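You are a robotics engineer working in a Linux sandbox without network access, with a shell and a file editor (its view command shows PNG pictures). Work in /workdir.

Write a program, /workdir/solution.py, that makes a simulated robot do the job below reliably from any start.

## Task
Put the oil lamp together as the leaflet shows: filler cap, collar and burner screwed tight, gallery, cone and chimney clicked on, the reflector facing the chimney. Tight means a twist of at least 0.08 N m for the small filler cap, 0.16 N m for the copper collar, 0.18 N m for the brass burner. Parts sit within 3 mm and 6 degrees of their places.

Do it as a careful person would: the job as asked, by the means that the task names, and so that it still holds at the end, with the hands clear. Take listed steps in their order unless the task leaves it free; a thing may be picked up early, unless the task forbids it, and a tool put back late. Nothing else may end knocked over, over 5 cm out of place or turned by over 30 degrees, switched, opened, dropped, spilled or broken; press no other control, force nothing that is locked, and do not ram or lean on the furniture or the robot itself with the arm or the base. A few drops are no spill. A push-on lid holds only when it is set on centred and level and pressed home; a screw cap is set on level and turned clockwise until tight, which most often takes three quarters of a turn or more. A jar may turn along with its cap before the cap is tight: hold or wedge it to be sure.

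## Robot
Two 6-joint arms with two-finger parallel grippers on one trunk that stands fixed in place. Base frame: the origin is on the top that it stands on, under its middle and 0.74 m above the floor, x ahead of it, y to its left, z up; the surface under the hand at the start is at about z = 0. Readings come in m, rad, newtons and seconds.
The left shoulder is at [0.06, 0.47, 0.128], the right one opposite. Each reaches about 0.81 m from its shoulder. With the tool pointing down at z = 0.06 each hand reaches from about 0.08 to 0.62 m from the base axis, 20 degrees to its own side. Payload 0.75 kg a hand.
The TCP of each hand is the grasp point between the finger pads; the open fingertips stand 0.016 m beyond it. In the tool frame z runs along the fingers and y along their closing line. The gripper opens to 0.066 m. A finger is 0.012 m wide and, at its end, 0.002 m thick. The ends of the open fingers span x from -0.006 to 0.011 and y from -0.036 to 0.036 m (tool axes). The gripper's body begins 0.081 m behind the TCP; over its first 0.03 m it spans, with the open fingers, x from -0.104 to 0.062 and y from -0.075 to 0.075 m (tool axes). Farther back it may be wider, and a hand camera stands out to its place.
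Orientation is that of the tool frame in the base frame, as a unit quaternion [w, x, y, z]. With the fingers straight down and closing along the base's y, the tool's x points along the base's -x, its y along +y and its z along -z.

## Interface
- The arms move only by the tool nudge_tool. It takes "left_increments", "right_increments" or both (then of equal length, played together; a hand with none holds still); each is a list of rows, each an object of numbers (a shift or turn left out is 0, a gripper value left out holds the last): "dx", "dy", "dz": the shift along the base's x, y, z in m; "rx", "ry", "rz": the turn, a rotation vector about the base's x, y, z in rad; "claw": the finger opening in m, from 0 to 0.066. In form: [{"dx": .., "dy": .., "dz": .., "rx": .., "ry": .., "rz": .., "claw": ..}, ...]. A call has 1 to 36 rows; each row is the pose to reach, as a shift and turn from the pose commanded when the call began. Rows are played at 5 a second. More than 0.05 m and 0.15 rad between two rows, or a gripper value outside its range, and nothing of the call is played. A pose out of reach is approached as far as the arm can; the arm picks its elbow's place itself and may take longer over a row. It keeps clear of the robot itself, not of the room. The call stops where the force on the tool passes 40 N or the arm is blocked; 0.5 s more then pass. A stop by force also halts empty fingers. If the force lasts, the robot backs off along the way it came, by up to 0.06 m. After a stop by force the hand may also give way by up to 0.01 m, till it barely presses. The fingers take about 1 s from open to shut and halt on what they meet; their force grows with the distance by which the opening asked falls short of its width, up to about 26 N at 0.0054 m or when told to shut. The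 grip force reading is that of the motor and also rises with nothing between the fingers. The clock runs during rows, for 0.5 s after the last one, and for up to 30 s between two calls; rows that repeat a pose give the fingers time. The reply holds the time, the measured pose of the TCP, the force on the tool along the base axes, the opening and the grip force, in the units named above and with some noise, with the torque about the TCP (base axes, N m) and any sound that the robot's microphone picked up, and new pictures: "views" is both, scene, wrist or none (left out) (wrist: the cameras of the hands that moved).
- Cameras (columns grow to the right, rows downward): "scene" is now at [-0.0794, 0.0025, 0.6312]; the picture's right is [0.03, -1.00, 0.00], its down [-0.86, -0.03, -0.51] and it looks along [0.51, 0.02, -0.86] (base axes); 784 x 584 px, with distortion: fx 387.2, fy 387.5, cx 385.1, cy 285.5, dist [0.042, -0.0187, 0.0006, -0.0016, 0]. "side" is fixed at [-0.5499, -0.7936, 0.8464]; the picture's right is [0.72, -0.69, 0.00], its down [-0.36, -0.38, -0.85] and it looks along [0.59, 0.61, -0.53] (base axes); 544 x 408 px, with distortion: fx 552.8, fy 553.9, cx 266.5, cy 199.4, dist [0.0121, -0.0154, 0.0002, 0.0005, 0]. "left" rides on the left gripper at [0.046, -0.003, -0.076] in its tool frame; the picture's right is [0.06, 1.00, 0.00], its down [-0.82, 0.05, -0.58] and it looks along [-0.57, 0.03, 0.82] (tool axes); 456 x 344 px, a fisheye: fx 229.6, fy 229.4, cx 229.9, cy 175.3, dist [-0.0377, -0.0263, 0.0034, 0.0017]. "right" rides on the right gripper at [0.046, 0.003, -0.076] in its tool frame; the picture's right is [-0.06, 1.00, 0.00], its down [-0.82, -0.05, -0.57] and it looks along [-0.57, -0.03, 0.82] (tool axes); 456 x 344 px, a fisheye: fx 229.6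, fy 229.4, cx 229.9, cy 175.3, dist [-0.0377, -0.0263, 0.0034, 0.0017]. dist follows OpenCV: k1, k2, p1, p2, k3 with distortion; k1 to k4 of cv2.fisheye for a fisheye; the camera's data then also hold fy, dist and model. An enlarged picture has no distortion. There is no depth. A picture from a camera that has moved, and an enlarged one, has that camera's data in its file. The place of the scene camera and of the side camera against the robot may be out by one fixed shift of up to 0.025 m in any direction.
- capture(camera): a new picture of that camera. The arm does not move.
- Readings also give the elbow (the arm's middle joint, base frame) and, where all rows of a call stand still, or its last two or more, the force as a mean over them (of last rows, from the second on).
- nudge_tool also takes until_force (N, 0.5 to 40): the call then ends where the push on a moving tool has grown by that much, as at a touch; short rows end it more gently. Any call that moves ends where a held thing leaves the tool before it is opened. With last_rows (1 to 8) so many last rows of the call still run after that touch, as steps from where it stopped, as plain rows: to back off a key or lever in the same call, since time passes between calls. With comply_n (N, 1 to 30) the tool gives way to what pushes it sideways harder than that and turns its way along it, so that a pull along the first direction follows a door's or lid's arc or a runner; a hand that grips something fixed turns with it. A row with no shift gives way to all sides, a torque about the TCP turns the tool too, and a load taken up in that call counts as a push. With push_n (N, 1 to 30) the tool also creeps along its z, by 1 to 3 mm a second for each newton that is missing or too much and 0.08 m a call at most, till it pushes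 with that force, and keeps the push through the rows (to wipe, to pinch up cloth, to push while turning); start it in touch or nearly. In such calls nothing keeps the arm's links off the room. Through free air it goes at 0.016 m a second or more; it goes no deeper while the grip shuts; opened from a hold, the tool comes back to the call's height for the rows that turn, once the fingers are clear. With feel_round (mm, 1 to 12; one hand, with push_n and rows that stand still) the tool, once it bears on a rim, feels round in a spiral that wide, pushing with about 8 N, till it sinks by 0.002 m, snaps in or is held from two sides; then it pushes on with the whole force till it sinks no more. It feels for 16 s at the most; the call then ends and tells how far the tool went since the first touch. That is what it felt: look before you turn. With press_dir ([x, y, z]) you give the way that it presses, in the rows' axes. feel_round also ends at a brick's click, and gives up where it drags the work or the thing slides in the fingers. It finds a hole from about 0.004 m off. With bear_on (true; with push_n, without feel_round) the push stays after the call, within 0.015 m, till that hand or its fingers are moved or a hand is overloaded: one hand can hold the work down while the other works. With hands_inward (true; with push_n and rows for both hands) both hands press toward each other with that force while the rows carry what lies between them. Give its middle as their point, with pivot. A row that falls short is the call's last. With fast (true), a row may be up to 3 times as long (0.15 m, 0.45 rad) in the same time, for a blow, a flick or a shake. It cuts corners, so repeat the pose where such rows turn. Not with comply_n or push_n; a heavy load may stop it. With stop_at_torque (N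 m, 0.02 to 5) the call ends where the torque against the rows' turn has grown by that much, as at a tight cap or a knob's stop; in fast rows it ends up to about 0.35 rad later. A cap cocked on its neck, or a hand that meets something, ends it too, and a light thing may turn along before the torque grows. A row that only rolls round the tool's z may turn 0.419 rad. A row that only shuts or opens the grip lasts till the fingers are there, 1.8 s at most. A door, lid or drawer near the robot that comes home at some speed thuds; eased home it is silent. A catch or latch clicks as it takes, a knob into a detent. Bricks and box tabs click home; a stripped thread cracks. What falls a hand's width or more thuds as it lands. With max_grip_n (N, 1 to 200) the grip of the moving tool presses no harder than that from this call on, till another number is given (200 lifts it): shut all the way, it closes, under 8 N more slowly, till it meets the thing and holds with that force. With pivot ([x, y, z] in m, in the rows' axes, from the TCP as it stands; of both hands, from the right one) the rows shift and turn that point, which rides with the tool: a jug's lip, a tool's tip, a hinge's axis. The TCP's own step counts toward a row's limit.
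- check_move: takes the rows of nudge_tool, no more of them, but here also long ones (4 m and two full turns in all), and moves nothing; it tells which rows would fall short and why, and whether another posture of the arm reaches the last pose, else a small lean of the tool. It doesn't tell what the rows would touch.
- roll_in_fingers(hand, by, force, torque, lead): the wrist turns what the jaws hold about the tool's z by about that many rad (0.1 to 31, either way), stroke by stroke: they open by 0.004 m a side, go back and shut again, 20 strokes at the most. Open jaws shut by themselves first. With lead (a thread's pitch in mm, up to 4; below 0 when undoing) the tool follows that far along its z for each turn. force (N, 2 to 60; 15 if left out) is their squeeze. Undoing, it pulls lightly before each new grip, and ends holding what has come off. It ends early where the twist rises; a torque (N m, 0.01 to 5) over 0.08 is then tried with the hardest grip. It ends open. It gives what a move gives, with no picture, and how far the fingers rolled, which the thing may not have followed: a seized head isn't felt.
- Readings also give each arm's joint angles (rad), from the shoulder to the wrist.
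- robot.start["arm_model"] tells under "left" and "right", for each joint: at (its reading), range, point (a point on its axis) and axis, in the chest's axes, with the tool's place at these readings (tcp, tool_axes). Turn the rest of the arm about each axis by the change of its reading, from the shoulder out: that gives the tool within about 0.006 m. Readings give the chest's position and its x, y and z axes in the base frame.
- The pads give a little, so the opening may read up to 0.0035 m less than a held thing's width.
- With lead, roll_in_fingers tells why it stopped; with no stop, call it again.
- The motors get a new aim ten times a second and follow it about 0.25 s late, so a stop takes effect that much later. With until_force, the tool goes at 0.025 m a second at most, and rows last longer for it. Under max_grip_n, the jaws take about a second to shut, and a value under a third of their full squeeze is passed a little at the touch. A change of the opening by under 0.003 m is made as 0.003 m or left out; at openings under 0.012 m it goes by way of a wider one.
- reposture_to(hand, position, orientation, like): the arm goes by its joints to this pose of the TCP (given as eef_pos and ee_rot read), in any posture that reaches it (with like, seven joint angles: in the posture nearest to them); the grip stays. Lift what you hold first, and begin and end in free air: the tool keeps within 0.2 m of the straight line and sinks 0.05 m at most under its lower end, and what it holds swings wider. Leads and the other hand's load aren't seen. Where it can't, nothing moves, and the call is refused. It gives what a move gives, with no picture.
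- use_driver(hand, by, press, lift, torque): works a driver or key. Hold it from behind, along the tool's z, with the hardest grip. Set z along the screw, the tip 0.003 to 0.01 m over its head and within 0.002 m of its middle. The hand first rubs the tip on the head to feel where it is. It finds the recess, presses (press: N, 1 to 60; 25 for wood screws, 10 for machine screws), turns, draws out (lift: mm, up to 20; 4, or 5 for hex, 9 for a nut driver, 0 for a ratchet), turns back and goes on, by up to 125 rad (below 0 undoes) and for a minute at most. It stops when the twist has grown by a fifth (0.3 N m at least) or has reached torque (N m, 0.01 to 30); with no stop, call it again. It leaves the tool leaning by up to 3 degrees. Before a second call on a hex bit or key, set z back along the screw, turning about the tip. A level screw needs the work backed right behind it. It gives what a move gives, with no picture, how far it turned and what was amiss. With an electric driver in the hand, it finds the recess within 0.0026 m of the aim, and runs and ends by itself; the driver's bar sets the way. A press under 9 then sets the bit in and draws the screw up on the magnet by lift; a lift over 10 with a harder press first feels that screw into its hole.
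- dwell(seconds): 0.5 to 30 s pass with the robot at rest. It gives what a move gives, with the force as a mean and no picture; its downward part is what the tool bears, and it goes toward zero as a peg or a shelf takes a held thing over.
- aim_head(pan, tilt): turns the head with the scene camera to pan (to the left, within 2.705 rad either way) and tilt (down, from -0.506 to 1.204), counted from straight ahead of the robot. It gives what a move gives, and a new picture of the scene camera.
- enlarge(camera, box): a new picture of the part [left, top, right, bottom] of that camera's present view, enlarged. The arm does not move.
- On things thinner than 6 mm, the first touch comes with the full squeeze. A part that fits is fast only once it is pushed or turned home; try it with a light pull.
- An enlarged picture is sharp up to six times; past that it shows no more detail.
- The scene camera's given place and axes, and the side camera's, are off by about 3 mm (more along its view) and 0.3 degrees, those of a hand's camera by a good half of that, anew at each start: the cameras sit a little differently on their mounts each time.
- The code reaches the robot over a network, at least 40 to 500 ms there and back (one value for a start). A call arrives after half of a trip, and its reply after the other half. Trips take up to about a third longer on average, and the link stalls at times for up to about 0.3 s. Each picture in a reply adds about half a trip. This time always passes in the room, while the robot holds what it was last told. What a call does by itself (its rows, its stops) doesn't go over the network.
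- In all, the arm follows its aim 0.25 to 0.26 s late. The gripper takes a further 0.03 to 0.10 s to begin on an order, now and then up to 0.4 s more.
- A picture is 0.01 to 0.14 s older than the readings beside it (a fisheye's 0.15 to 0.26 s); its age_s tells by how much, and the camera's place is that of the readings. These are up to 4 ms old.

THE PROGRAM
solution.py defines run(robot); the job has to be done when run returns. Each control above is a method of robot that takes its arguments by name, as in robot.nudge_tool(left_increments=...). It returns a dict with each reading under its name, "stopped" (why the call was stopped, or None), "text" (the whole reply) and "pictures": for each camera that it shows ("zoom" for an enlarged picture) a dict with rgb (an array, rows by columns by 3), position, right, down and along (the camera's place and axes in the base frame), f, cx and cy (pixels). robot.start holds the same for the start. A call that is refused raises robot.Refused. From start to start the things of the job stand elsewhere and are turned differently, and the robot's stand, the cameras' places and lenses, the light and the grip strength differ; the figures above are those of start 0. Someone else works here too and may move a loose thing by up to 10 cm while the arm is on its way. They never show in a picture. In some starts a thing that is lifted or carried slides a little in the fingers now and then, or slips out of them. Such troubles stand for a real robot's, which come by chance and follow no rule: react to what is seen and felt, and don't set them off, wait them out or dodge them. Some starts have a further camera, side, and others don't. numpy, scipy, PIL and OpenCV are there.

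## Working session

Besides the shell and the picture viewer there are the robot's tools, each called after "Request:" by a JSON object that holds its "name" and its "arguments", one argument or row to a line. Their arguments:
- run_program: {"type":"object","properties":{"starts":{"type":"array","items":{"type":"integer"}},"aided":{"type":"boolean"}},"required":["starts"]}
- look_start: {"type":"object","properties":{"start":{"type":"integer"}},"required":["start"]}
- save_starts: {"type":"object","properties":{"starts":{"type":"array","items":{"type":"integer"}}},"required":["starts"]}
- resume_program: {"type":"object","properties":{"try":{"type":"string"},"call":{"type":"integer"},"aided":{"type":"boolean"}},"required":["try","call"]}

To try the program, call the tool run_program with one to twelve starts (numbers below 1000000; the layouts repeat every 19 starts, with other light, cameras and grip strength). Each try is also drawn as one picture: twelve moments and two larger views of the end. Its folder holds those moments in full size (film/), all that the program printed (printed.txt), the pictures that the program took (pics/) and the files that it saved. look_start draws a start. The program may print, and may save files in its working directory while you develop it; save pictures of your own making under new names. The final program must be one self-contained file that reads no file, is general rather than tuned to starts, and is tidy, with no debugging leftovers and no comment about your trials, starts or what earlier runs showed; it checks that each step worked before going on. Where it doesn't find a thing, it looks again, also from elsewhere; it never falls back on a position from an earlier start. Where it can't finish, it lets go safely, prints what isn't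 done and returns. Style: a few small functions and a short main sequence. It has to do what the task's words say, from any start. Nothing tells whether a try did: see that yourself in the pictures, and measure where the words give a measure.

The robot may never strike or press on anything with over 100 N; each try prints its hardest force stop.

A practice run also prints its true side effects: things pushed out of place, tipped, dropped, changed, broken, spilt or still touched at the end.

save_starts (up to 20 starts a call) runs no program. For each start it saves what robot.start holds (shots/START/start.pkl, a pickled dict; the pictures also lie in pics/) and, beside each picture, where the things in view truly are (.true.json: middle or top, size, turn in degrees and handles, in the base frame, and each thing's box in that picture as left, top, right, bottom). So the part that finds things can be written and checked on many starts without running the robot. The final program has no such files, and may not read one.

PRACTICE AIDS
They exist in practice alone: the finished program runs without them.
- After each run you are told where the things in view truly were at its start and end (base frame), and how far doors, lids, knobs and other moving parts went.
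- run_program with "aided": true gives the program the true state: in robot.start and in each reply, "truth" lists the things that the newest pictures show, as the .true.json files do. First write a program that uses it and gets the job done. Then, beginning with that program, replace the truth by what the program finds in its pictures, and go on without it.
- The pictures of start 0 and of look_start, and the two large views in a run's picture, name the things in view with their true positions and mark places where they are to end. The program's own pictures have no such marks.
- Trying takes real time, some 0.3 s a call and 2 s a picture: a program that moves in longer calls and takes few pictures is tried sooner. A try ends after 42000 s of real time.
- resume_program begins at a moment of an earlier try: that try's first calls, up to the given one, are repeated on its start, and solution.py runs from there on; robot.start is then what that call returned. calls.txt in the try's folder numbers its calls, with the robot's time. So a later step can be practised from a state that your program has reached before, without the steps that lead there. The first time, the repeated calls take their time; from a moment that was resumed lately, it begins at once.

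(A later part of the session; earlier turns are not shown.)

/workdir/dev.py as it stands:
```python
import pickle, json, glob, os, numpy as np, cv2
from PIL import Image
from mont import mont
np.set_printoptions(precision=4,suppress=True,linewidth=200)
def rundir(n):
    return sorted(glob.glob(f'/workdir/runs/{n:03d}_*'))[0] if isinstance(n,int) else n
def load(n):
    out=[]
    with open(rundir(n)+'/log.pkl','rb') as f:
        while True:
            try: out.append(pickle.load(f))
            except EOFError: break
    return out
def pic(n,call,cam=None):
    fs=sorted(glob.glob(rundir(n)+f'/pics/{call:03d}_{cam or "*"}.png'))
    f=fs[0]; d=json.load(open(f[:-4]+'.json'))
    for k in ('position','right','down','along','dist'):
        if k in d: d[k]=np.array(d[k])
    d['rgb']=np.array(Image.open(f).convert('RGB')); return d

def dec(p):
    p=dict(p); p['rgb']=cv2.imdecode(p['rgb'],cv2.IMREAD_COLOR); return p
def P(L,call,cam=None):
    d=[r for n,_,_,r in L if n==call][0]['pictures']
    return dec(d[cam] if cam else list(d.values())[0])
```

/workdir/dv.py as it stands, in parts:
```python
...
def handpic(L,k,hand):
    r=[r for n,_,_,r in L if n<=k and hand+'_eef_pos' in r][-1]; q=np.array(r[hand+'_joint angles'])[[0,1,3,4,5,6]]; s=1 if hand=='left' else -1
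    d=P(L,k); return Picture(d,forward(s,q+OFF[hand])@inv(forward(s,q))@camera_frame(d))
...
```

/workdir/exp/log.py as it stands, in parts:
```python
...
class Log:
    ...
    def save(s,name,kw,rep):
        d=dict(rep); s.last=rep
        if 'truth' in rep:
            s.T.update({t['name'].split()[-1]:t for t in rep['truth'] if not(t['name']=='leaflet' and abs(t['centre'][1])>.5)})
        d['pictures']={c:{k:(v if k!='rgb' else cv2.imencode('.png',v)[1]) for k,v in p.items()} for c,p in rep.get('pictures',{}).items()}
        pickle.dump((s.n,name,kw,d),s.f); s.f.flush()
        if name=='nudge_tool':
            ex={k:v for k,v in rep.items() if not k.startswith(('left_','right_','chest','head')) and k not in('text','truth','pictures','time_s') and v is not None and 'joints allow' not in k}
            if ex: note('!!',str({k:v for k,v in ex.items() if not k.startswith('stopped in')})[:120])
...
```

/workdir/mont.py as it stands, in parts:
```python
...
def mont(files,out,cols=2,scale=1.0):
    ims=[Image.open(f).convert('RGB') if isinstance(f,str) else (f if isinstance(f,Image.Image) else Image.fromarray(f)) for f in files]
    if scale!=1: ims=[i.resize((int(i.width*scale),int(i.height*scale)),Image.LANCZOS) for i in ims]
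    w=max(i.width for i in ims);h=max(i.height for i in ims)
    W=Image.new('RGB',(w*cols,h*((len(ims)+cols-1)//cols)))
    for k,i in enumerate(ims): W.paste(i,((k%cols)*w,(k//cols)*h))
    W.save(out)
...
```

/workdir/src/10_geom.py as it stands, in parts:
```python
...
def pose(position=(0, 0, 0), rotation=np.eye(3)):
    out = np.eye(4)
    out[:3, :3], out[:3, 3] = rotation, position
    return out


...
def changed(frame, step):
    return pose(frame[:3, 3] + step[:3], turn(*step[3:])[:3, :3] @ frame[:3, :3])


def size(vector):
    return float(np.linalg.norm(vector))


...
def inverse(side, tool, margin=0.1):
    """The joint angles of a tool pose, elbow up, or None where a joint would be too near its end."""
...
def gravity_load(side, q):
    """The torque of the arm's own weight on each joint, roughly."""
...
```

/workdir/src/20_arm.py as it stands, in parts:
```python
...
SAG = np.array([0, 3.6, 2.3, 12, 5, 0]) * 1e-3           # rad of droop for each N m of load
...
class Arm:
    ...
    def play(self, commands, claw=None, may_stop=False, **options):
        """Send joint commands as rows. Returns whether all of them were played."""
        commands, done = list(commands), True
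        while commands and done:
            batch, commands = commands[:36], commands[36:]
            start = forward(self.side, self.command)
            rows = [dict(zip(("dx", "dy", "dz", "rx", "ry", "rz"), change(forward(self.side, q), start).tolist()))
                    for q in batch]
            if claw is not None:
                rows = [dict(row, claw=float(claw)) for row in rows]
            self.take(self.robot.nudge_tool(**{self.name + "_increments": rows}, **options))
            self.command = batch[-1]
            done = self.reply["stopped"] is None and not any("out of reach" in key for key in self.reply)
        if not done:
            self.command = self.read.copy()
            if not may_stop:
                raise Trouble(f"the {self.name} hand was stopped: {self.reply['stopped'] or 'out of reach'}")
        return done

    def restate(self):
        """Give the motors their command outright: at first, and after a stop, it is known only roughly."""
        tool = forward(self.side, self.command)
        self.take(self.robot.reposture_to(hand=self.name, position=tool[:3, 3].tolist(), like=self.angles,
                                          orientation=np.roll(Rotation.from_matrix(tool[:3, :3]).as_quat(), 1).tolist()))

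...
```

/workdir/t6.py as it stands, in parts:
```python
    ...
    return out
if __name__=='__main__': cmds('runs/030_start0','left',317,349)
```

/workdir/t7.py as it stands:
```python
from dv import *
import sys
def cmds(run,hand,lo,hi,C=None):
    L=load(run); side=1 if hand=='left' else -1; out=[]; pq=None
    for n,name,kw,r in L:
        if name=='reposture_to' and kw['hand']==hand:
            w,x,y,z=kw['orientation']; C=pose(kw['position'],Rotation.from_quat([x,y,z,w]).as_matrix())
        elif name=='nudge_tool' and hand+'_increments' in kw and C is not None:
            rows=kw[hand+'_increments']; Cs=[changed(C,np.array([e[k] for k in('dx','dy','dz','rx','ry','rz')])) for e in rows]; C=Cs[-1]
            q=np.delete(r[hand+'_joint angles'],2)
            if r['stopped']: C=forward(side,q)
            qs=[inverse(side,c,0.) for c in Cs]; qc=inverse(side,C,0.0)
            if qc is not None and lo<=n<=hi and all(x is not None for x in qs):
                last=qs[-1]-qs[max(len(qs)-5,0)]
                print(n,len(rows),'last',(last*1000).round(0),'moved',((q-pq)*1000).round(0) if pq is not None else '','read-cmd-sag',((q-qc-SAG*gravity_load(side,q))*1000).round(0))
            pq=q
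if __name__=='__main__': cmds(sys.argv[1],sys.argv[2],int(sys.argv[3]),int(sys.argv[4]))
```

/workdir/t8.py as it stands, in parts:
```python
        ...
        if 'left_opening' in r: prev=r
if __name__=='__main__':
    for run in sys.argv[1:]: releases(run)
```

Request:
{"name": "resume_program", "arguments": {
  "try": "033_start0",
  "call": 535,
  "aided": true
}}

```text
start 0: the program crashed; ended at 1336 s after 138 calls; force stops 0; side effects: lamp chimney is still touched; picture: runs/036_start0/film.png
truly, at the start (base frame, m): lamp fount middle [0.255, -0.079, 0.033], turned -109.0 degrees; lamp wick middle [0.178, 0.341, 0.056], turned -66.0 degrees; tin reflector middle [0.202, 0.271, 0.097], turned -66.0 degrees; small filler cap middle [0.172, 0.076, 0.01], turned -16.0 degrees; copper collar middle [0.238, 0.122, 0.013], turned -175.0 degrees; brass burner middle [0.142, 0.148, 0.017], turned 111.0 degrees; pronged gallery middle [0.073, -0.173, 0.007], turned -81.0 degrees; flame cone middle [0.352, 0.13, 0.016], turned 43.0 degrees; glass chimney middle [0.31, -0.274, 0.031], turned 11.0 degrees; leaflet middle [0.519, -0.015, 0.133], turned -85.0 degrees; wick holder middle [0.197, 0.299, 0.023], turned -66.0 degrees
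truly, at the end (base frame, m): lamp fount middle [0.215, -0.02, 0.033], turned -75.0 degrees; lamp wick middle [0.211, -0.022, 0.064], turned -55.0 degrees; tin reflector middle [0.202, 0.271, 0.097], turned -66.0 degrees; small filler cap middle [0.184, 0.023, 0.062], turned -10.0 degrees; copper collar middle [0.211, -0.021, 0.068], turned 173.0 degrees; brass burner middle [0.214, -0.016, 0.085], turned 63.0 degrees; pronged gallery middle [0.211, -0.021, 0.099], turned -93.0 degrees; flame cone middle [0.211, -0.021, 0.111], turned 45.0 degrees; glass chimney middle [0.207, -0.022, 0.23], turned -27.0 degrees; wick holder middle [0.197, 0.299, 0.023], turned -66.0 degrees; leaflet middle [0.519, -0.015, 0.133], turned -85.0 degrees
Traceback (most recent call last):
  File "solution.py", line 1454, in run
    A=bring(room,eyes,name); A.clicked=False; insert(room,eyes,A); let_go(room,A); room.park(room.other(A)); tr(robot,name,'fount'); ckpt(room,eyes,name+'_in')
  File "solution.py", line 1372, in bring
    watch(room, eyes, arm)
    ~~~~~^^^^^^^^^^^^^^^^^
  File "solution.py", line 1240, in watch
    raise Trouble("the lamp is not where it was")
<run_path>.Trouble: the lamp is not where it was
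```

```bash
cd /workdir && cut -c1-170 runs/036_start0/notes.txt | grep -v "  lamp " | sed 's/  */ /g'
```

```text
#537 fount 0.8196 0.8196 0.8196 True [ 0.22 -0.02 0. ]
#538 gallery 0.8143 0.8143 0.8143 True [ 0.08 -0.18 0. ]
#540 locate gallery 0.8291 [1.24 2.26 1.99 0.06 0.04 0. ]
#541 settle [3. 0.04 3.77]
#542 settle [0.27 1.68 1.15]
#543 settle [-1.62 0.3 -1.56]
#544 settle [-0.4 -0.1 0.96]
#545 locate gallery 0.7588 [-0.03 -0.16 0.12 -0.05 0.02 0. ]
#546 settle [ 0.64 -0.39 -0.63]
#547 at grasp [ 1.68 -0.46 0.68]
#548 grip gallery 0.0574
#553 part 0.6502 moved [-1.5 0.39 -0.06 -0.21 -0.47 0.02] on lamp [ 2.54 -1.15 146.17] 0.7368
#554 settle [-2.22 -0.43 -4.06]
#555 settle [-0.32 1.58 -0.43]
#556 settle [ 0.83 0.69 -0.1 ]
#557 settle [ 0.23 -0.61 -1.1 ]
#559 part 0.6549 moved [-0.08 -0.05 0.3 0.01 -0.11 0.03] on lamp [ -1.04 0.42 124.65] 0.2645
#560 lower 118.0771 [ -1.04 0.58 118.78] [0.4 1.1 1.8]
#561 lower 111.5 [ -0.93 0.4 110.97] [0. 0.5 2. ]
#562 settle [-0.24 -0.47 -0.13]
#564 part 0.7186 moved [ 0.09 0.29 -0.77 1.08 -0.15 0.02] on lamp [ -0.5 0.41 104.84] 1.1993
#565 lower 97.9203 [ 0.04 -0.44 97.2 ] [0.7 0.4 1.1]
#566 lower 91.0 [-0.64 0.41 94.1 ] [ 0.1 0.6 11.8]
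#568 part 0.802 moved [-0.02 -0.11 0.91 -0.33 0.45 0. ] on lamp [-0.68 0.25 94.98] 0.6072
#574 T gallery [0.211, -0.022, 0.1] -93.0 0 
#574 T fount [0.215, -0.02, 0.033] -75.0 0 
#574 CKPT gallery_in
#576 locate gallery 0.7692 [-0.23 -0.87 -0.12 0.11 -0.12 -0. ]
#577 settle [-0.31 -0.46 -0.55]
#578 locate gallery 0.7737 [-0.03 -0.78 -0.11 0.06 -0.13 0. ]
#579 settle [0.71 0.91 0.06]
#580 settle [-0.88 -0.41 -0.26]
#581 settle [-0.7 0.13 0.58]
#582 settle [0.22 0.32 0.63]
#583 touch p [219.05 -22.47 111.88] F [0.2 0.1 2.6] M [-0.13 0.06 0.04] op 0.03 q6 0.077
#584 10 p [219.09 -22.58 111.68] F [-0.53 -1.36 11.71] M [ 0.12 -0.04 -0.01] op 0.03 q6 0.077
#585 15 p [218.98 -22.64 111.64] F [-0.09 -1.04 14.99] M [ 0.11 -0.1 0.01] op 0.03 q6 0.075
#586 20 p [218.98 -22.65 111.54] F [ 0.12 1.05 18.35] M [ 0.14 -0.1 -0.02] op 0.03 q6 0.075
#587 !! {'heard': 'snap'}
#587 24 p [219.08 -22.08 110.77] F [-1.15 -0.2 23.12] M [-0.04 -0.08 0. ] op 0.03 q6 0.075
#593 fount 0.6904 0.6904 0.6904 True [ 0.22 -0.02 0. ]
#594 confirm gallery 0.8216 [-0.18 0. 1.85 -0.07 -0.1 -0.07]
#595 T gallery [0.211, -0.021, 0.099] -93.0 0 
#595 T fount [0.215, -0.02, 0.033] -75.0 0 
#595 CKPT gallery
#597 fount 0.6885 0.6885 0.6885 True [ 0.22 -0.02 0. ]
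#598 cone 0.8852 0.8852 0.8852 True [0.36 0.13 0. ]
#600 locate cone 0.7686 [-0.06 -1.93 3.93 -0.02 -0.15 0.01]
#601 settle [-0.2 0.17 2.15]
#602 locate cone 0.7459 [ 0.11 0.15 0.16 -0.1 -0.12 -0.01]
#603 settle [ 0.53 0.81 -0.17]
#604 at grasp [1.5 0.16 0.69]
#605 grip cone 0.029
#610 part 0.944 moved [-1.08 -0.4 -0.63 0.57 0.15 -0. ] on lamp [ -0.65 -2.34 146.62] 0.4477
#611 settle [ 0.01 0.25 -0.16]
#613 part 0.8692 moved [-0.01 -0. -0.69 0.55 0.24 0.01] on lamp [ -0.37 0.28 123.74] 1.0826
#614 lower 111.5 [ 0.71 -0.55 101.52] [ 2. -5.6 1.8]
#615 settle [-1.16 0.66 -2.59]
#616 settle [ 1.4 -0.36 0.67]
#617 settle [-0.78 -0.82 0.08]
#618 settle [ 0.2 -0.32 2.21]
#620 part 0.8968 moved [ 0.11 -0.28 0.18 -0.58 -0.11 -0. ] on lamp [ 0.2 0.17 103.03] 0.644
#621 lower 93.5 [ 0.93 1.19 101.22] [ 0.2 -1.6 13.2]
#623 part 0.9231 moved [-0.24 1.08 -0.03 4.88 0.85 0.03] on lamp [ 0.96 -0.01 101.17] 4.2424
#624 settle [ 0.04 -0.45 1.18]
#626 part 0.9173 moved [ 0.02 -0.11 -0.53 0.48 0.24 0.01] on lamp [ 0.28 -0.27 104.39] 0.302
#627 lower 93.5 [ 0.57 0.02 95.76] [ 0.9 -1.5 7.8]
#629 part 0.806 moved [-0.02 -0.01 -0.27 0.33 0.19 0.02] on lamp [ 0.36 0.3 95.79] 0.4716
#635 T cone [0.211, -0.022, 0.112] 46.0 0 
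#635 T fount [0.215, -0.02, 0.033] -75.0 0 
#635 CKPT cone_in
#637 locate cone 0.9918 [ 0.17 0.04 2.62 0.1 -0.41 0.01]
#638 settle [ 0.94 -0.28 1.28]
#639 settle [-1.14 -0.32 -0.22]
#640 settle [-0.38 0.41 0.91]
#641 locate cone 0.9826 [ 0.23 0.19 2.2 0.14 -0.36 -0.01]
#642 settle [ 0.78 -0.81 -0.15]
#643 settle [0.19 0.99 0.03]
#644 settle [ 0.11 -0.78 -0.04]
#645 settle [-0.92 -0.21 -1.81]
#646 touch p [218.42 -24.99 146.6 ] F [ 1.3 -3.8 0.9] M [0.07 0.02 0.05] op 0.0158 q6 0.063
#647 10 p [218.52 -25.18 142.19] F [ 1.39 -4.05 8.72] M [0.14 0.05 0. ] op 0.0158 q6 0.066
#648 15 p [219.77 -26.49 141.87] F [ 0.33 -0.17 10.7 ] M [0.15 0. 0.01] op 0.0161 q6 0.066
#649 !! {'heard': 'snap'}
#649 20 p [218.84 -25.07 141. ] F [-0.63 1.11 20.19] M [ 0.24 -0.03 0.05] op 0.0161 q6 0.068
#655 fount 0.6681 0.6681 0.6681 True [ 0.22 -0.02 0. ]
#656 confirm cone 0.9919 [-0.56 -0.01 1.03 -0.05 0.06 0.08]
#657 T cone [0.211, -0.021, 0.111] 45.0 0 
#657 T fount [0.215, -0.02, 0.033] -75.0 0 
#657 CKPT cone
#659 fount 0.7429 0.7429 0.7429 True [ 0.22 -0.02 0. ]
#660 chimney 0.6027 0.6027 0.1993 True [ 0.3 -0.35 0.05]
#662 locate chimney 0.6513 [ 0.56 1.12 -0.63 -0.6 0.1 -0.33]
#663 settle [-0.06 0.49 1.19]
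#664 locate chimney 0.5908 [-0.19 0.44 1.52 -0.4 0.07 -0.01]
#665 settle [-1.44 -0.53 0.38]
#666 settle [-0.2 1.42 0.6 ]
#668 at grasp [-1.25 -2.53 -4.26]
#669 grip chimney 0.0394
```

```bash
cd /workdir && python t7.py runs/036_start0 left 598 650 | sed 's/  */ /g'; python t7.py runs/036_start0 right 660 680 | sed 's/  */ /g'; grep "lamp" runs/036_start0/notes.txt | tail -3; python - <<'E'
from dv import *
L=load('runs/036_start0')
mont([P(L,L[-1][0])['rgb'],cv2.imread('runs/036_start0/k664_locate.jpg')[...,::-1],cv2.imread('runs/036_start0/k641_locate.jpg')[...,::-1]],'v/a.png',3,0.9)
E
ls runs/036_start0/film
```

```text
599 17 last [ 205. 163. -55. 0. -112. -87.] moved read-cmd-sag [ -2. -14. -6. -2. 11. -2.]
601 9 last [ 4. 16. 14. 4. -20. 5.] moved [ 5. 22. 30. -3. -65. 9.] read-cmd-sag [ -3. -26. -0. -5. -7. -1.]
603 11 last [ 4. 16. 14. 4. -20. 4.] moved [ 3. 13. 18. -2. -30. -3.] read-cmd-sag [ -0. -24. -1. -6. -3. -4.]
604 5 last [ -0. 21. 16. -0. -36. 0.] moved [ -1. 27. 22. 4. -47. 7.] read-cmd-sag [ 1. -23. -2. -2. 0. 0.]
605 2 last [0. 0. 0. 0. 0. 0.] moved [ 0. 0. 0. 1. 0. -2.] read-cmd-sag [ 1. -23. -2. -1. 0. -2.]
606 14 last [ -0. -17. -22. -0. 38. 0.] moved [ 1. -61. -66. 2. 138. 0.] read-cmd-sag [ 1. 5. 10. -3. -8. -4.]
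607 7 last [ 201. 101. -309. -0. 213. 259.] moved [ 402. 182. -637. 2. 442. 518.] read-cmd-sag [ 0. -20. -9. -0. 9. -4.]
611 10 last [ 4. 16. 25. 4. -24. 5.] moved [ 3. 12. 54. -4. -60. 7.] read-cmd-sag [ -2. -18. -13. -2. 7. -1.]
614 6 last [ 0. 1. 23. -0. -24. 0.] moved [ 2. -3. 80. 0. -78. 4.] read-cmd-sag [-2. -2. -7. 3. 1. -0.]
615 12 last [ 4. 16. 21. 4. -23. 4.] moved [ 0. -14. 2. -8. -7. -2.] read-cmd-sag [ -2. -17. -23. -5. 13. -5.]
616 12 last [ 4. 16. 21. 4. -23. 5.] moved [ 4. -11. 28. 1. -21. 9.] read-cmd-sag [ 1. -26. -5. -6. -2. 2.]
617 13 last [ 4. 16. 21. 4. -23. 5.] moved [-6. 5. -9. 2. 9. -5.] read-cmd-sag [ -3. -26. -4. -6. -1. 0.]
618 13 last [ 4. 16. 21. 4. -23. 4.] moved [ 4. 2. 4. -2. -6. 0.] read-cmd-sag [ 0. -26. 3. -7. -9. 1.]
621 5 last [ 0. 2. 20. -0. -22. 0.] moved [-2. 4. 1. 6. -5. 0.] read-cmd-sag [ -2. -34. -11. -0. 3. 1.]
624 14 last [ 4. 16. 19. 4. -22. 4.] moved [ -5. -68. 107. 8. -112. -7.] read-cmd-sag [ -1. -24. -0. -7. -5. -0.]
627 5 last [ 0. 4. 21. 0. -25. -0.] moved [ 0. 1. 24. 0. -29. 3.] read-cmd-sag [ -1. -24. -11. -7. 7. 4.]
630 5 last [-1. -4. -3. -1. -2. 2.] moved [-2. 0. 2. 6. -4. 0.] read-cmd-sag [ 0. -16. -3. 1. 6. 0.]
631 2 last [0. 0. 0. 0. 0. 0.] moved [ 0. 0. 4. 0. -7. 0.] read-cmd-sag [ 0. -16. 1. 1. -1. 0.]
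632 10 last [ -1. -9. -47. -0. 56. 0.] moved [ 2. -19. -126. 5. 159. -2.] read-cmd-sag [ 2. 11. -5. -2. 6. -3.]
636 2 last [0. 0. 0. 0. 0. 0.] moved [ 2. 112. -241. -19. 220. -19.] read-cmd-sag [ -3. -22. 0. 3. 2. -1.]
638 9 last [ 4. -16. 32. 4. -27. 4.] moved [ 7. 17. 5. -7. -7. 4.] read-cmd-sag [ 2. 8. -15. -6. 12. -0.]
639 9 last [ 4. -16. 32. 4. -27. 4.] moved [ -6. -10. 13. 0. -14. -2.] read-cmd-sag [ -3. 6. -14. -6. 10. -2.]
640 9 last [ 4. -16. 32. 4. -27. 4.] moved [ 2. -4. 10. 3. -12. 0.] read-cmd-sag [-3. 3. -5. -3. -1. -3.]
642 10 last [ 4. -16. 28. 4. -26. 4.] moved [ 2. -3. 44. -5. -32. 3.] read-cmd-sag [ -1. 5. -10. -6. 9. -1.]
643 9 last [ 4. -16. 28. 4. -26. 5.] moved [ 0. 0. 0. 3. -7. -3.] read-cmd-sag [ 0. 5. -11. -5. 6. -3.]
644 9 last [ 4. -16. 28. 4. -26. 5.] moved [-2. -7. 14. 0. -6. 3.] read-cmd-sag [-2. -2. 3. -4. -2. -1.]
645 9 last [ 4. -16. 28. 4. -26. 5.] moved [ -2. 10. -23. 0. 19. -3.] read-cmd-sag [ -4. 5. -14. -3. 13. -4.]
646 7 last [ 0. -1. 31. 0. -30. 0.] moved [ 4. -12. 63. 2. -63. 7.] read-cmd-sag [ -1. -2. -15. -1. 10. 2.]
647 6 last [-0. 6. 2. -0. -3. 2.] moved [ 0. -3. 21. -3. -21. 3.] read-cmd-sag [ 0. -24. -2. -3. -1. -0.]
648 6 last [-0. 4. 1. -0. -3. -0.] moved [-2. 0. 0. 0. -9. 0.] read-cmd-sag [ -1. -37. -6. -3. -1. 0.]
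649 7 last [-0. 5. 3. -1. 0. 0.] moved [0. 1. 0. 0. 9. 2.] read-cmd-sag [ 1. -55. -17. -1. 7. 1.]
650 9 last [ 0. -6. -3. -0. 1. 1.] moved [ 2. 4. -6. -2. 7. 0.] read-cmd-sag [ 2. -18. -6. -1. 8. -4.]
661 15 last [ 231. 243. -121. -25. 14. 542.] moved [1074. 1129. -560. -112. 54. 2518.] read-cmd-sag [ 1. -28. 12. 4. -7. -6.]
663 10 last [ -4. -16. 32. 4. -26. 5.] moved [ -5. 18. 61. -5. -54. 19.] read-cmd-sag [ 3. 4. -6. -1. 4. -1.]
665 9 last [ -4. -16. 30. 4. -25. 5.] moved [ 1. -6. 39. -9. -32. 0.] read-cmd-sag [ 2. 7. -15. -4. 9. -4.]
666 9 last [ -4. -16. 30. 4. -25. 5.] moved [-1. -7. 14. 2. -8. 0.] read-cmd-sag [ 0. 6. -9. -3. 6. -7.]
667 5 last [ -3. -6. 50. -1. -44. 3.] moved [ 0. -17. 59. 0. -58. 9.] read-cmd-sag [ 3. -1. -21. -2. 9. -3.]
668 5 last [ -2. -3. 32. -1. -28. 2.] moved [ 1. -12. 17. 0. -21. 2.] read-cmd-sag [ 5. -11. -25. -1. 7. -2.]
669 2 last [0. 0. 0. 0. 0. 0.] moved [-3. 0. 13. 0. -2. 1.] read-cmd-sag [ 2. -11. -12. -1. 5. -1.]
670 13 last [ -0. -19. -15. -1. 35. -4.] moved [ 0. -79. -39. 0. 119. -17.] read-cmd-sag [ 2. 7. 5. -0. -3. -1.]
671 16 last [ -71. 92. -84. 156. 4. -259.] moved [ 14. -244. -96. 1251. -204. -1065.] read-cmd-sag [ -2. -16. 2. -7. 1. 2.]
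#629   lamp right 0.7021 [ 0.31 -0.83  0.35 -0.9   0.53  1.74]
#629   part 0.806 moved [-0.02 -0.01 -0.27  0.33  0.19  0.02] on lamp [ 0.36  0.3  95.79] 0.4716
#673   lamp right 0.4218 [ 2.31 -1.03 -1.58 -0.4  -0.86  1.36]
00_1024s.png
01_1046s.png
02_1103s.png
03_1127s.png
04_1166s.png
05_1172s.png
06_1234s.png
07_1251s.png
08_1292s.png
09_1298s.png
10_1298s.png
11_1336s.png
```

View /workdir/v/a.png

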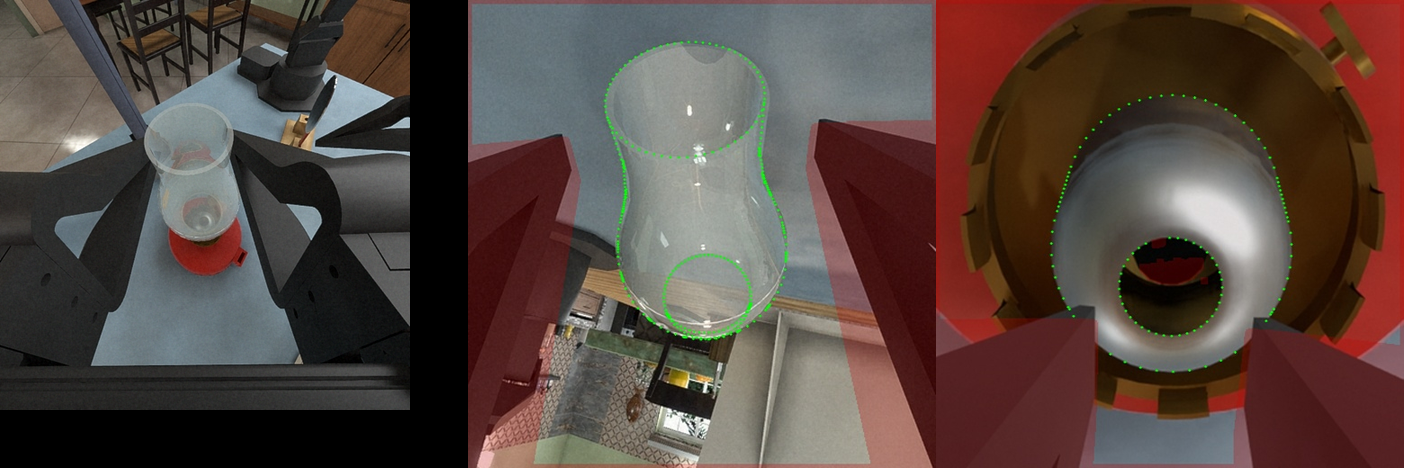

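View /workdir/runs/036_start0/film.png

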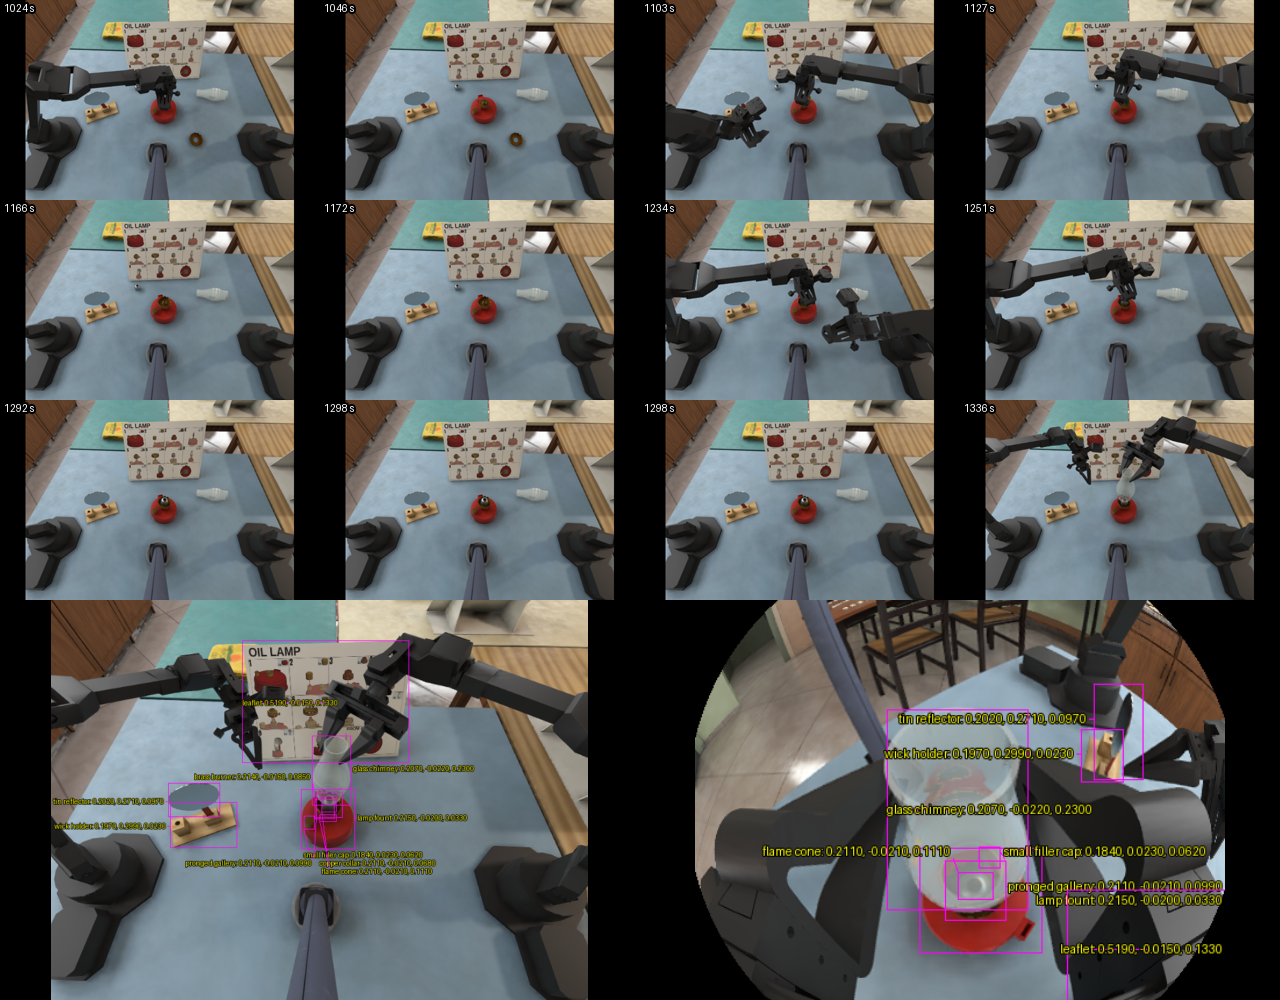

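```bash
cd /workdir && cat > t9.py <<'E'
from dv import *
import sys
def samples(run,hand):
    L=load(run); side=1 if hand=='left' else -1; out=[]; pq=None; C=None
    for n,name,kw,r in L:
        if name=='reposture_to' and kw['hand']==hand:
            w,x,y,z=kw['orientation']; C=pose(kw['position'],Rotation.from_quat([x,y,z,w]).as_matrix())
        elif name=='nudge_tool' and hand+'_increments' in kw and C is not None:
            rows=kw[hand+'_increments']; Cs=[C]+[changed(C,np.array([e[k] for k in('dx','dy','dz','rx','ry','rz')])) for e in rows]; C=Cs[-1]
            q=np.delete(r[hand+'_joint angles'],2)
            if r['stopped']: C=None; continue
            qs=[inverse(side,c,0.) for c in Cs[-5:]]
            if all(x is not None for x in qs) and pq is not None and size(r[hand+'_force'])<4.5:
                out.append((qs[-1]-qs[0],q-pq,q-qs[-1],gravity_load(side,q),len(rows),np.abs(qs[-1]-qs[0]).max()))
            pq=q
    return out
if __name__=='__main__':
  for runs in (['030_start0','032_start0','033_start0','036_start0'],['030_start5','029_start5'],['028_start11']):
    for hand in('left','right'):
        S=[s for r in runs for s in samples('runs/'+r,hand)]
        print(runs[0],hand,len(S))
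        for j in range(6):
            d=[(np.sign(s[0][j]),s[3][j],s[2][j]) for s in S if abs(s[0][j])>.008 and s[1][j]*np.sign(s[0][j])>.012]
            d=np.array(d); 
            e=(d[:,2]-SAG[j]*d[:,1])*1000; p,m=e[d[:,0]>0],e[d[:,0]<0]
            A=np.c_[d[:,1],np.ones(len(d)),-d[:,0]]; x=np.linalg.lstsq(A,d[:,2]*1000,rcond=None)[0]
            print('  j',j+1,'plus %d %.1f sd %.1f  minus %d %.1f sd %.1f'%(len(p),p.mean(),p.std(),len(m),m.mean(),m.std()),'fit sag,const,band',x,'res %.1f'%(d[:,2]*1000-A@x).std(),'load',d[:,1].mean().round(1))
E
python t9.py 2>&1 | grep -v Warn
```

```text
  print('  j',j+1,'plus %d %.1f sd %.1f  minus %d %.1f sd %.1f'%(len(p),p.mean(),p.std(),len(m),m.mean(),m.std()),'fit sag,const,band',x,'res %.1f'%(d[:,2]*1000-A@x).std(),'load',d[:,1].mean().round(1))
  ret = ret.dtype.type(ret / rcount)
  ret = _var(a, axis=axis, dtype=dtype, out=out, ddof=ddof,
  arrmean = um.true_divide(arrmean, div, out=arrmean,
  ret = ret.dtype.type(ret / rcount)
030_start0 left 213
  j 1 plus 2 4.0 sd 2.2  minus 5 7.7 sd 5.8 fit sag,const,band [0.   5.87 1.86] res 5.0 load 0.0
  j 2 plus 29 -21.5 sd 4.8  minus 15 4.1 sd 4.9 fit sag,const,band [ 2.52 -1.72 11.82] res 4.4 load 6.8
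  j 3 plus 77 -5.9 sd 6.8  minus 16 8.6 sd 7.9 fit sag,const,band [1.52 4.25 7.27] res 7.0 load 3.7
  j 4 plus 1 -0.9 sd 0.0  minus 2 -2.0 sd 3.6 fit sag,const,band [-16.83   1.68   1.34] res 0.0 load 0.1
  j 5 plus 19 -3.0 sd 5.2  minus 76 1.5 sd 5.7 fit sag,const,band [-7.27 -1.23  2.32] res 5.6 load -0.0
  j 6 plus 12 -5.1 sd 5.5  minus 9 8.3 sd 4.8 fit sag,const,band [0.   1.6  6.66] res 5.2 load 0.0
030_start0 right 38
  j 1 plus 6 -1.2 sd 4.3  minus 5 4.0 sd 2.0 fit sag,const,band [0.   1.41 2.58] res 3.5 load 0.0
  j 2 plus 11 -17.4 sd 6.2  minus 5 5.8 sd 5.2 fit sag,const,band [1.89 2.36 9.58] res 5.1 load 5.2
  j 3 plus 16 -7.4 sd 5.9  minus 7 10.3 sd 4.9 fit sag,const,band [-2.37 18.32  9.22] res 5.4 load 3.6
  j 4 plus 4 -3.9 sd 2.5  minus 5 3.3 sd 4.4 fit sag,const,band [20.97 -1.02  1.31] res 3.0 load 0.1
  j 5 plus 7 -3.0 sd 4.2  minus 15 3.2 sd 4.2 fit sag,const,band [-11.99  -0.67   2.99] res 4.0 load -0.0
  j 6 plus 6 -6.9 sd 4.6  minus 6 3.4 sd 2.6 fit sag,const,band [ 0.   -1.78  5.14] res 3.7 load 0.0
030_start5 left 108
  j 1 plus 4 -2.9 sd 3.0  minus 4 2.6 sd 2.7 fit sag,const,band [ 0.   -0.15  2.78] res 2.8 load 0.0
  j 2 plus 25 -18.8 sd 4.8  minus 15 4.2 sd 2.0 fit sag,const,band [ 2.2   0.52 10.85] res 3.0 load 5.7
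  j 3 plus 43 -6.3 sd 2.9  minus 11 6.9 sd 3.0 fit sag,const,band [ 2.77 -1.4   6.59] res 2.9 load 3.7
  j 4 plus 1 1.1 sd 0.0  minus 4 3.2 sd 6.1 fit sag,const,band [70.17 -4.22 -1.78] res 1.9 load 0.1
  j 5 plus 14 -3.1 sd 3.1  minus 45 1.3 sd 3.3 fit sag,const,band [ 9.05 -0.91  2.11] res 3.2 load 0.0
  j 6 plus 18 -6.2 sd 4.2  minus 13 1.4 sd 6.5 fit sag,const,band [ 0.   -2.43  3.81] res 5.3 load 0.0
030_start5 right 19
  j 1 plus 4 -2.8 sd 3.2  minus 6 2.9 sd 4.2 fit sag,const,band [0.   0.06 2.83] res 3.9 load 0.0
  j 2 plus 4 -16.7 sd 10.0  minus 6 5.2 sd 2.7 fit sag,const,band [2.03 2.19 8.52] res 5.6 load 4.7
  j 3 plus 9 -8.3 sd 4.4  minus 5 8.8 sd 3.7 fit sag,const,band [-0.55 11.15  8.61] res 4.1 load 3.8
  j 4 plus 4 -4.7 sd 1.1  minus 5 6.9 sd 6.6 fit sag,const,band [9.59 1.22 6.14] res 4.9 load 0.1
  j 5 plus 6 -3.4 sd 2.7  minus 8 3.1 sd 3.9 fit sag,const,band [ 8.35 -0.26  3.2 ] res 3.5 load 0.0
  j 6 plus 6 -7.7 sd 6.1  minus 4 2.0 sd 4.0 fit sag,const,band [ 0.   -2.83  4.82] res 5.3 load 0.0
028_start11 left 11
  j 1 plus 0 nan sd nan  minus 2 -0.0 sd 1.9 fit sag,const,band [ 0. -0. -0.] res 1.9 load 0.0
  j 2 plus 1 -28.4 sd 0.0  minus 2 8.4 sd 0.5 fit sag,const,band [  20.3  -103.45   77.4 ] res 0.0 load 4.4
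  j 3 plus 5 -9.5 sd 3.4  minus 1 4.9 sd 0.0 fit sag,const,band [  29.27 -107.19    7.02] res 2.9 load 3.9
  j 4 plus 1 -2.6 sd 0.0  minus 0 nan sd nan fit sag,const,band [-0.02 -1.18  1.18] res 0.0 load 0.0
  j 5 plus 3 -3.3 sd 1.5  minus 3 2.0 sd 2.8 fit sag,const,band [-93.1    1.8    3.35] res 2.0 load 0.0
  j 6 plus 0 nan sd nan  minus 1 -1.0 sd 0.0 fit sag,const,band [ 0.   -0.51 -0.51] res 0.0 load 0.0
028_start11 right 9
  j 1 plus 3 -1.7 sd 2.4  minus 2 1.2 sd 0.2 fit sag,const,band [ 0.   -0.22  1.44] res 1.9 load 0.0
  j 2 plus 4 -29.6 sd 2.2  minus 2 2.3 sd 1.4 fit sag,const,band [  4.21 -17.63  17.38] res 1.8 load 7.3
  j 3 plus 4 -8.6 sd 5.1  minus 0 nan sd nan fit sag,const,band [ 33.97 -64.98  64.98] res 4.3 load 3.8
  j 4 plus 2 -0.5 sd 0.3  minus 2 -1.0 sd 1.2 fit sag,const,band [12.37 -0.79 -0.34] res 0.9 load 0.1
  j 5 plus 1 1.5 sd 0.0  minus 4 4.0 sd 2.6 fit sag,const,band [30.27  1.9   1.25] res 2.2 load 0.0
  j 6 plus 3 -6.3 sd 1.3  minus 2 2.5 sd 0.2 fit sag,const,band [ 0.   -1.92  4.38] res 1.0 load 0.0
```

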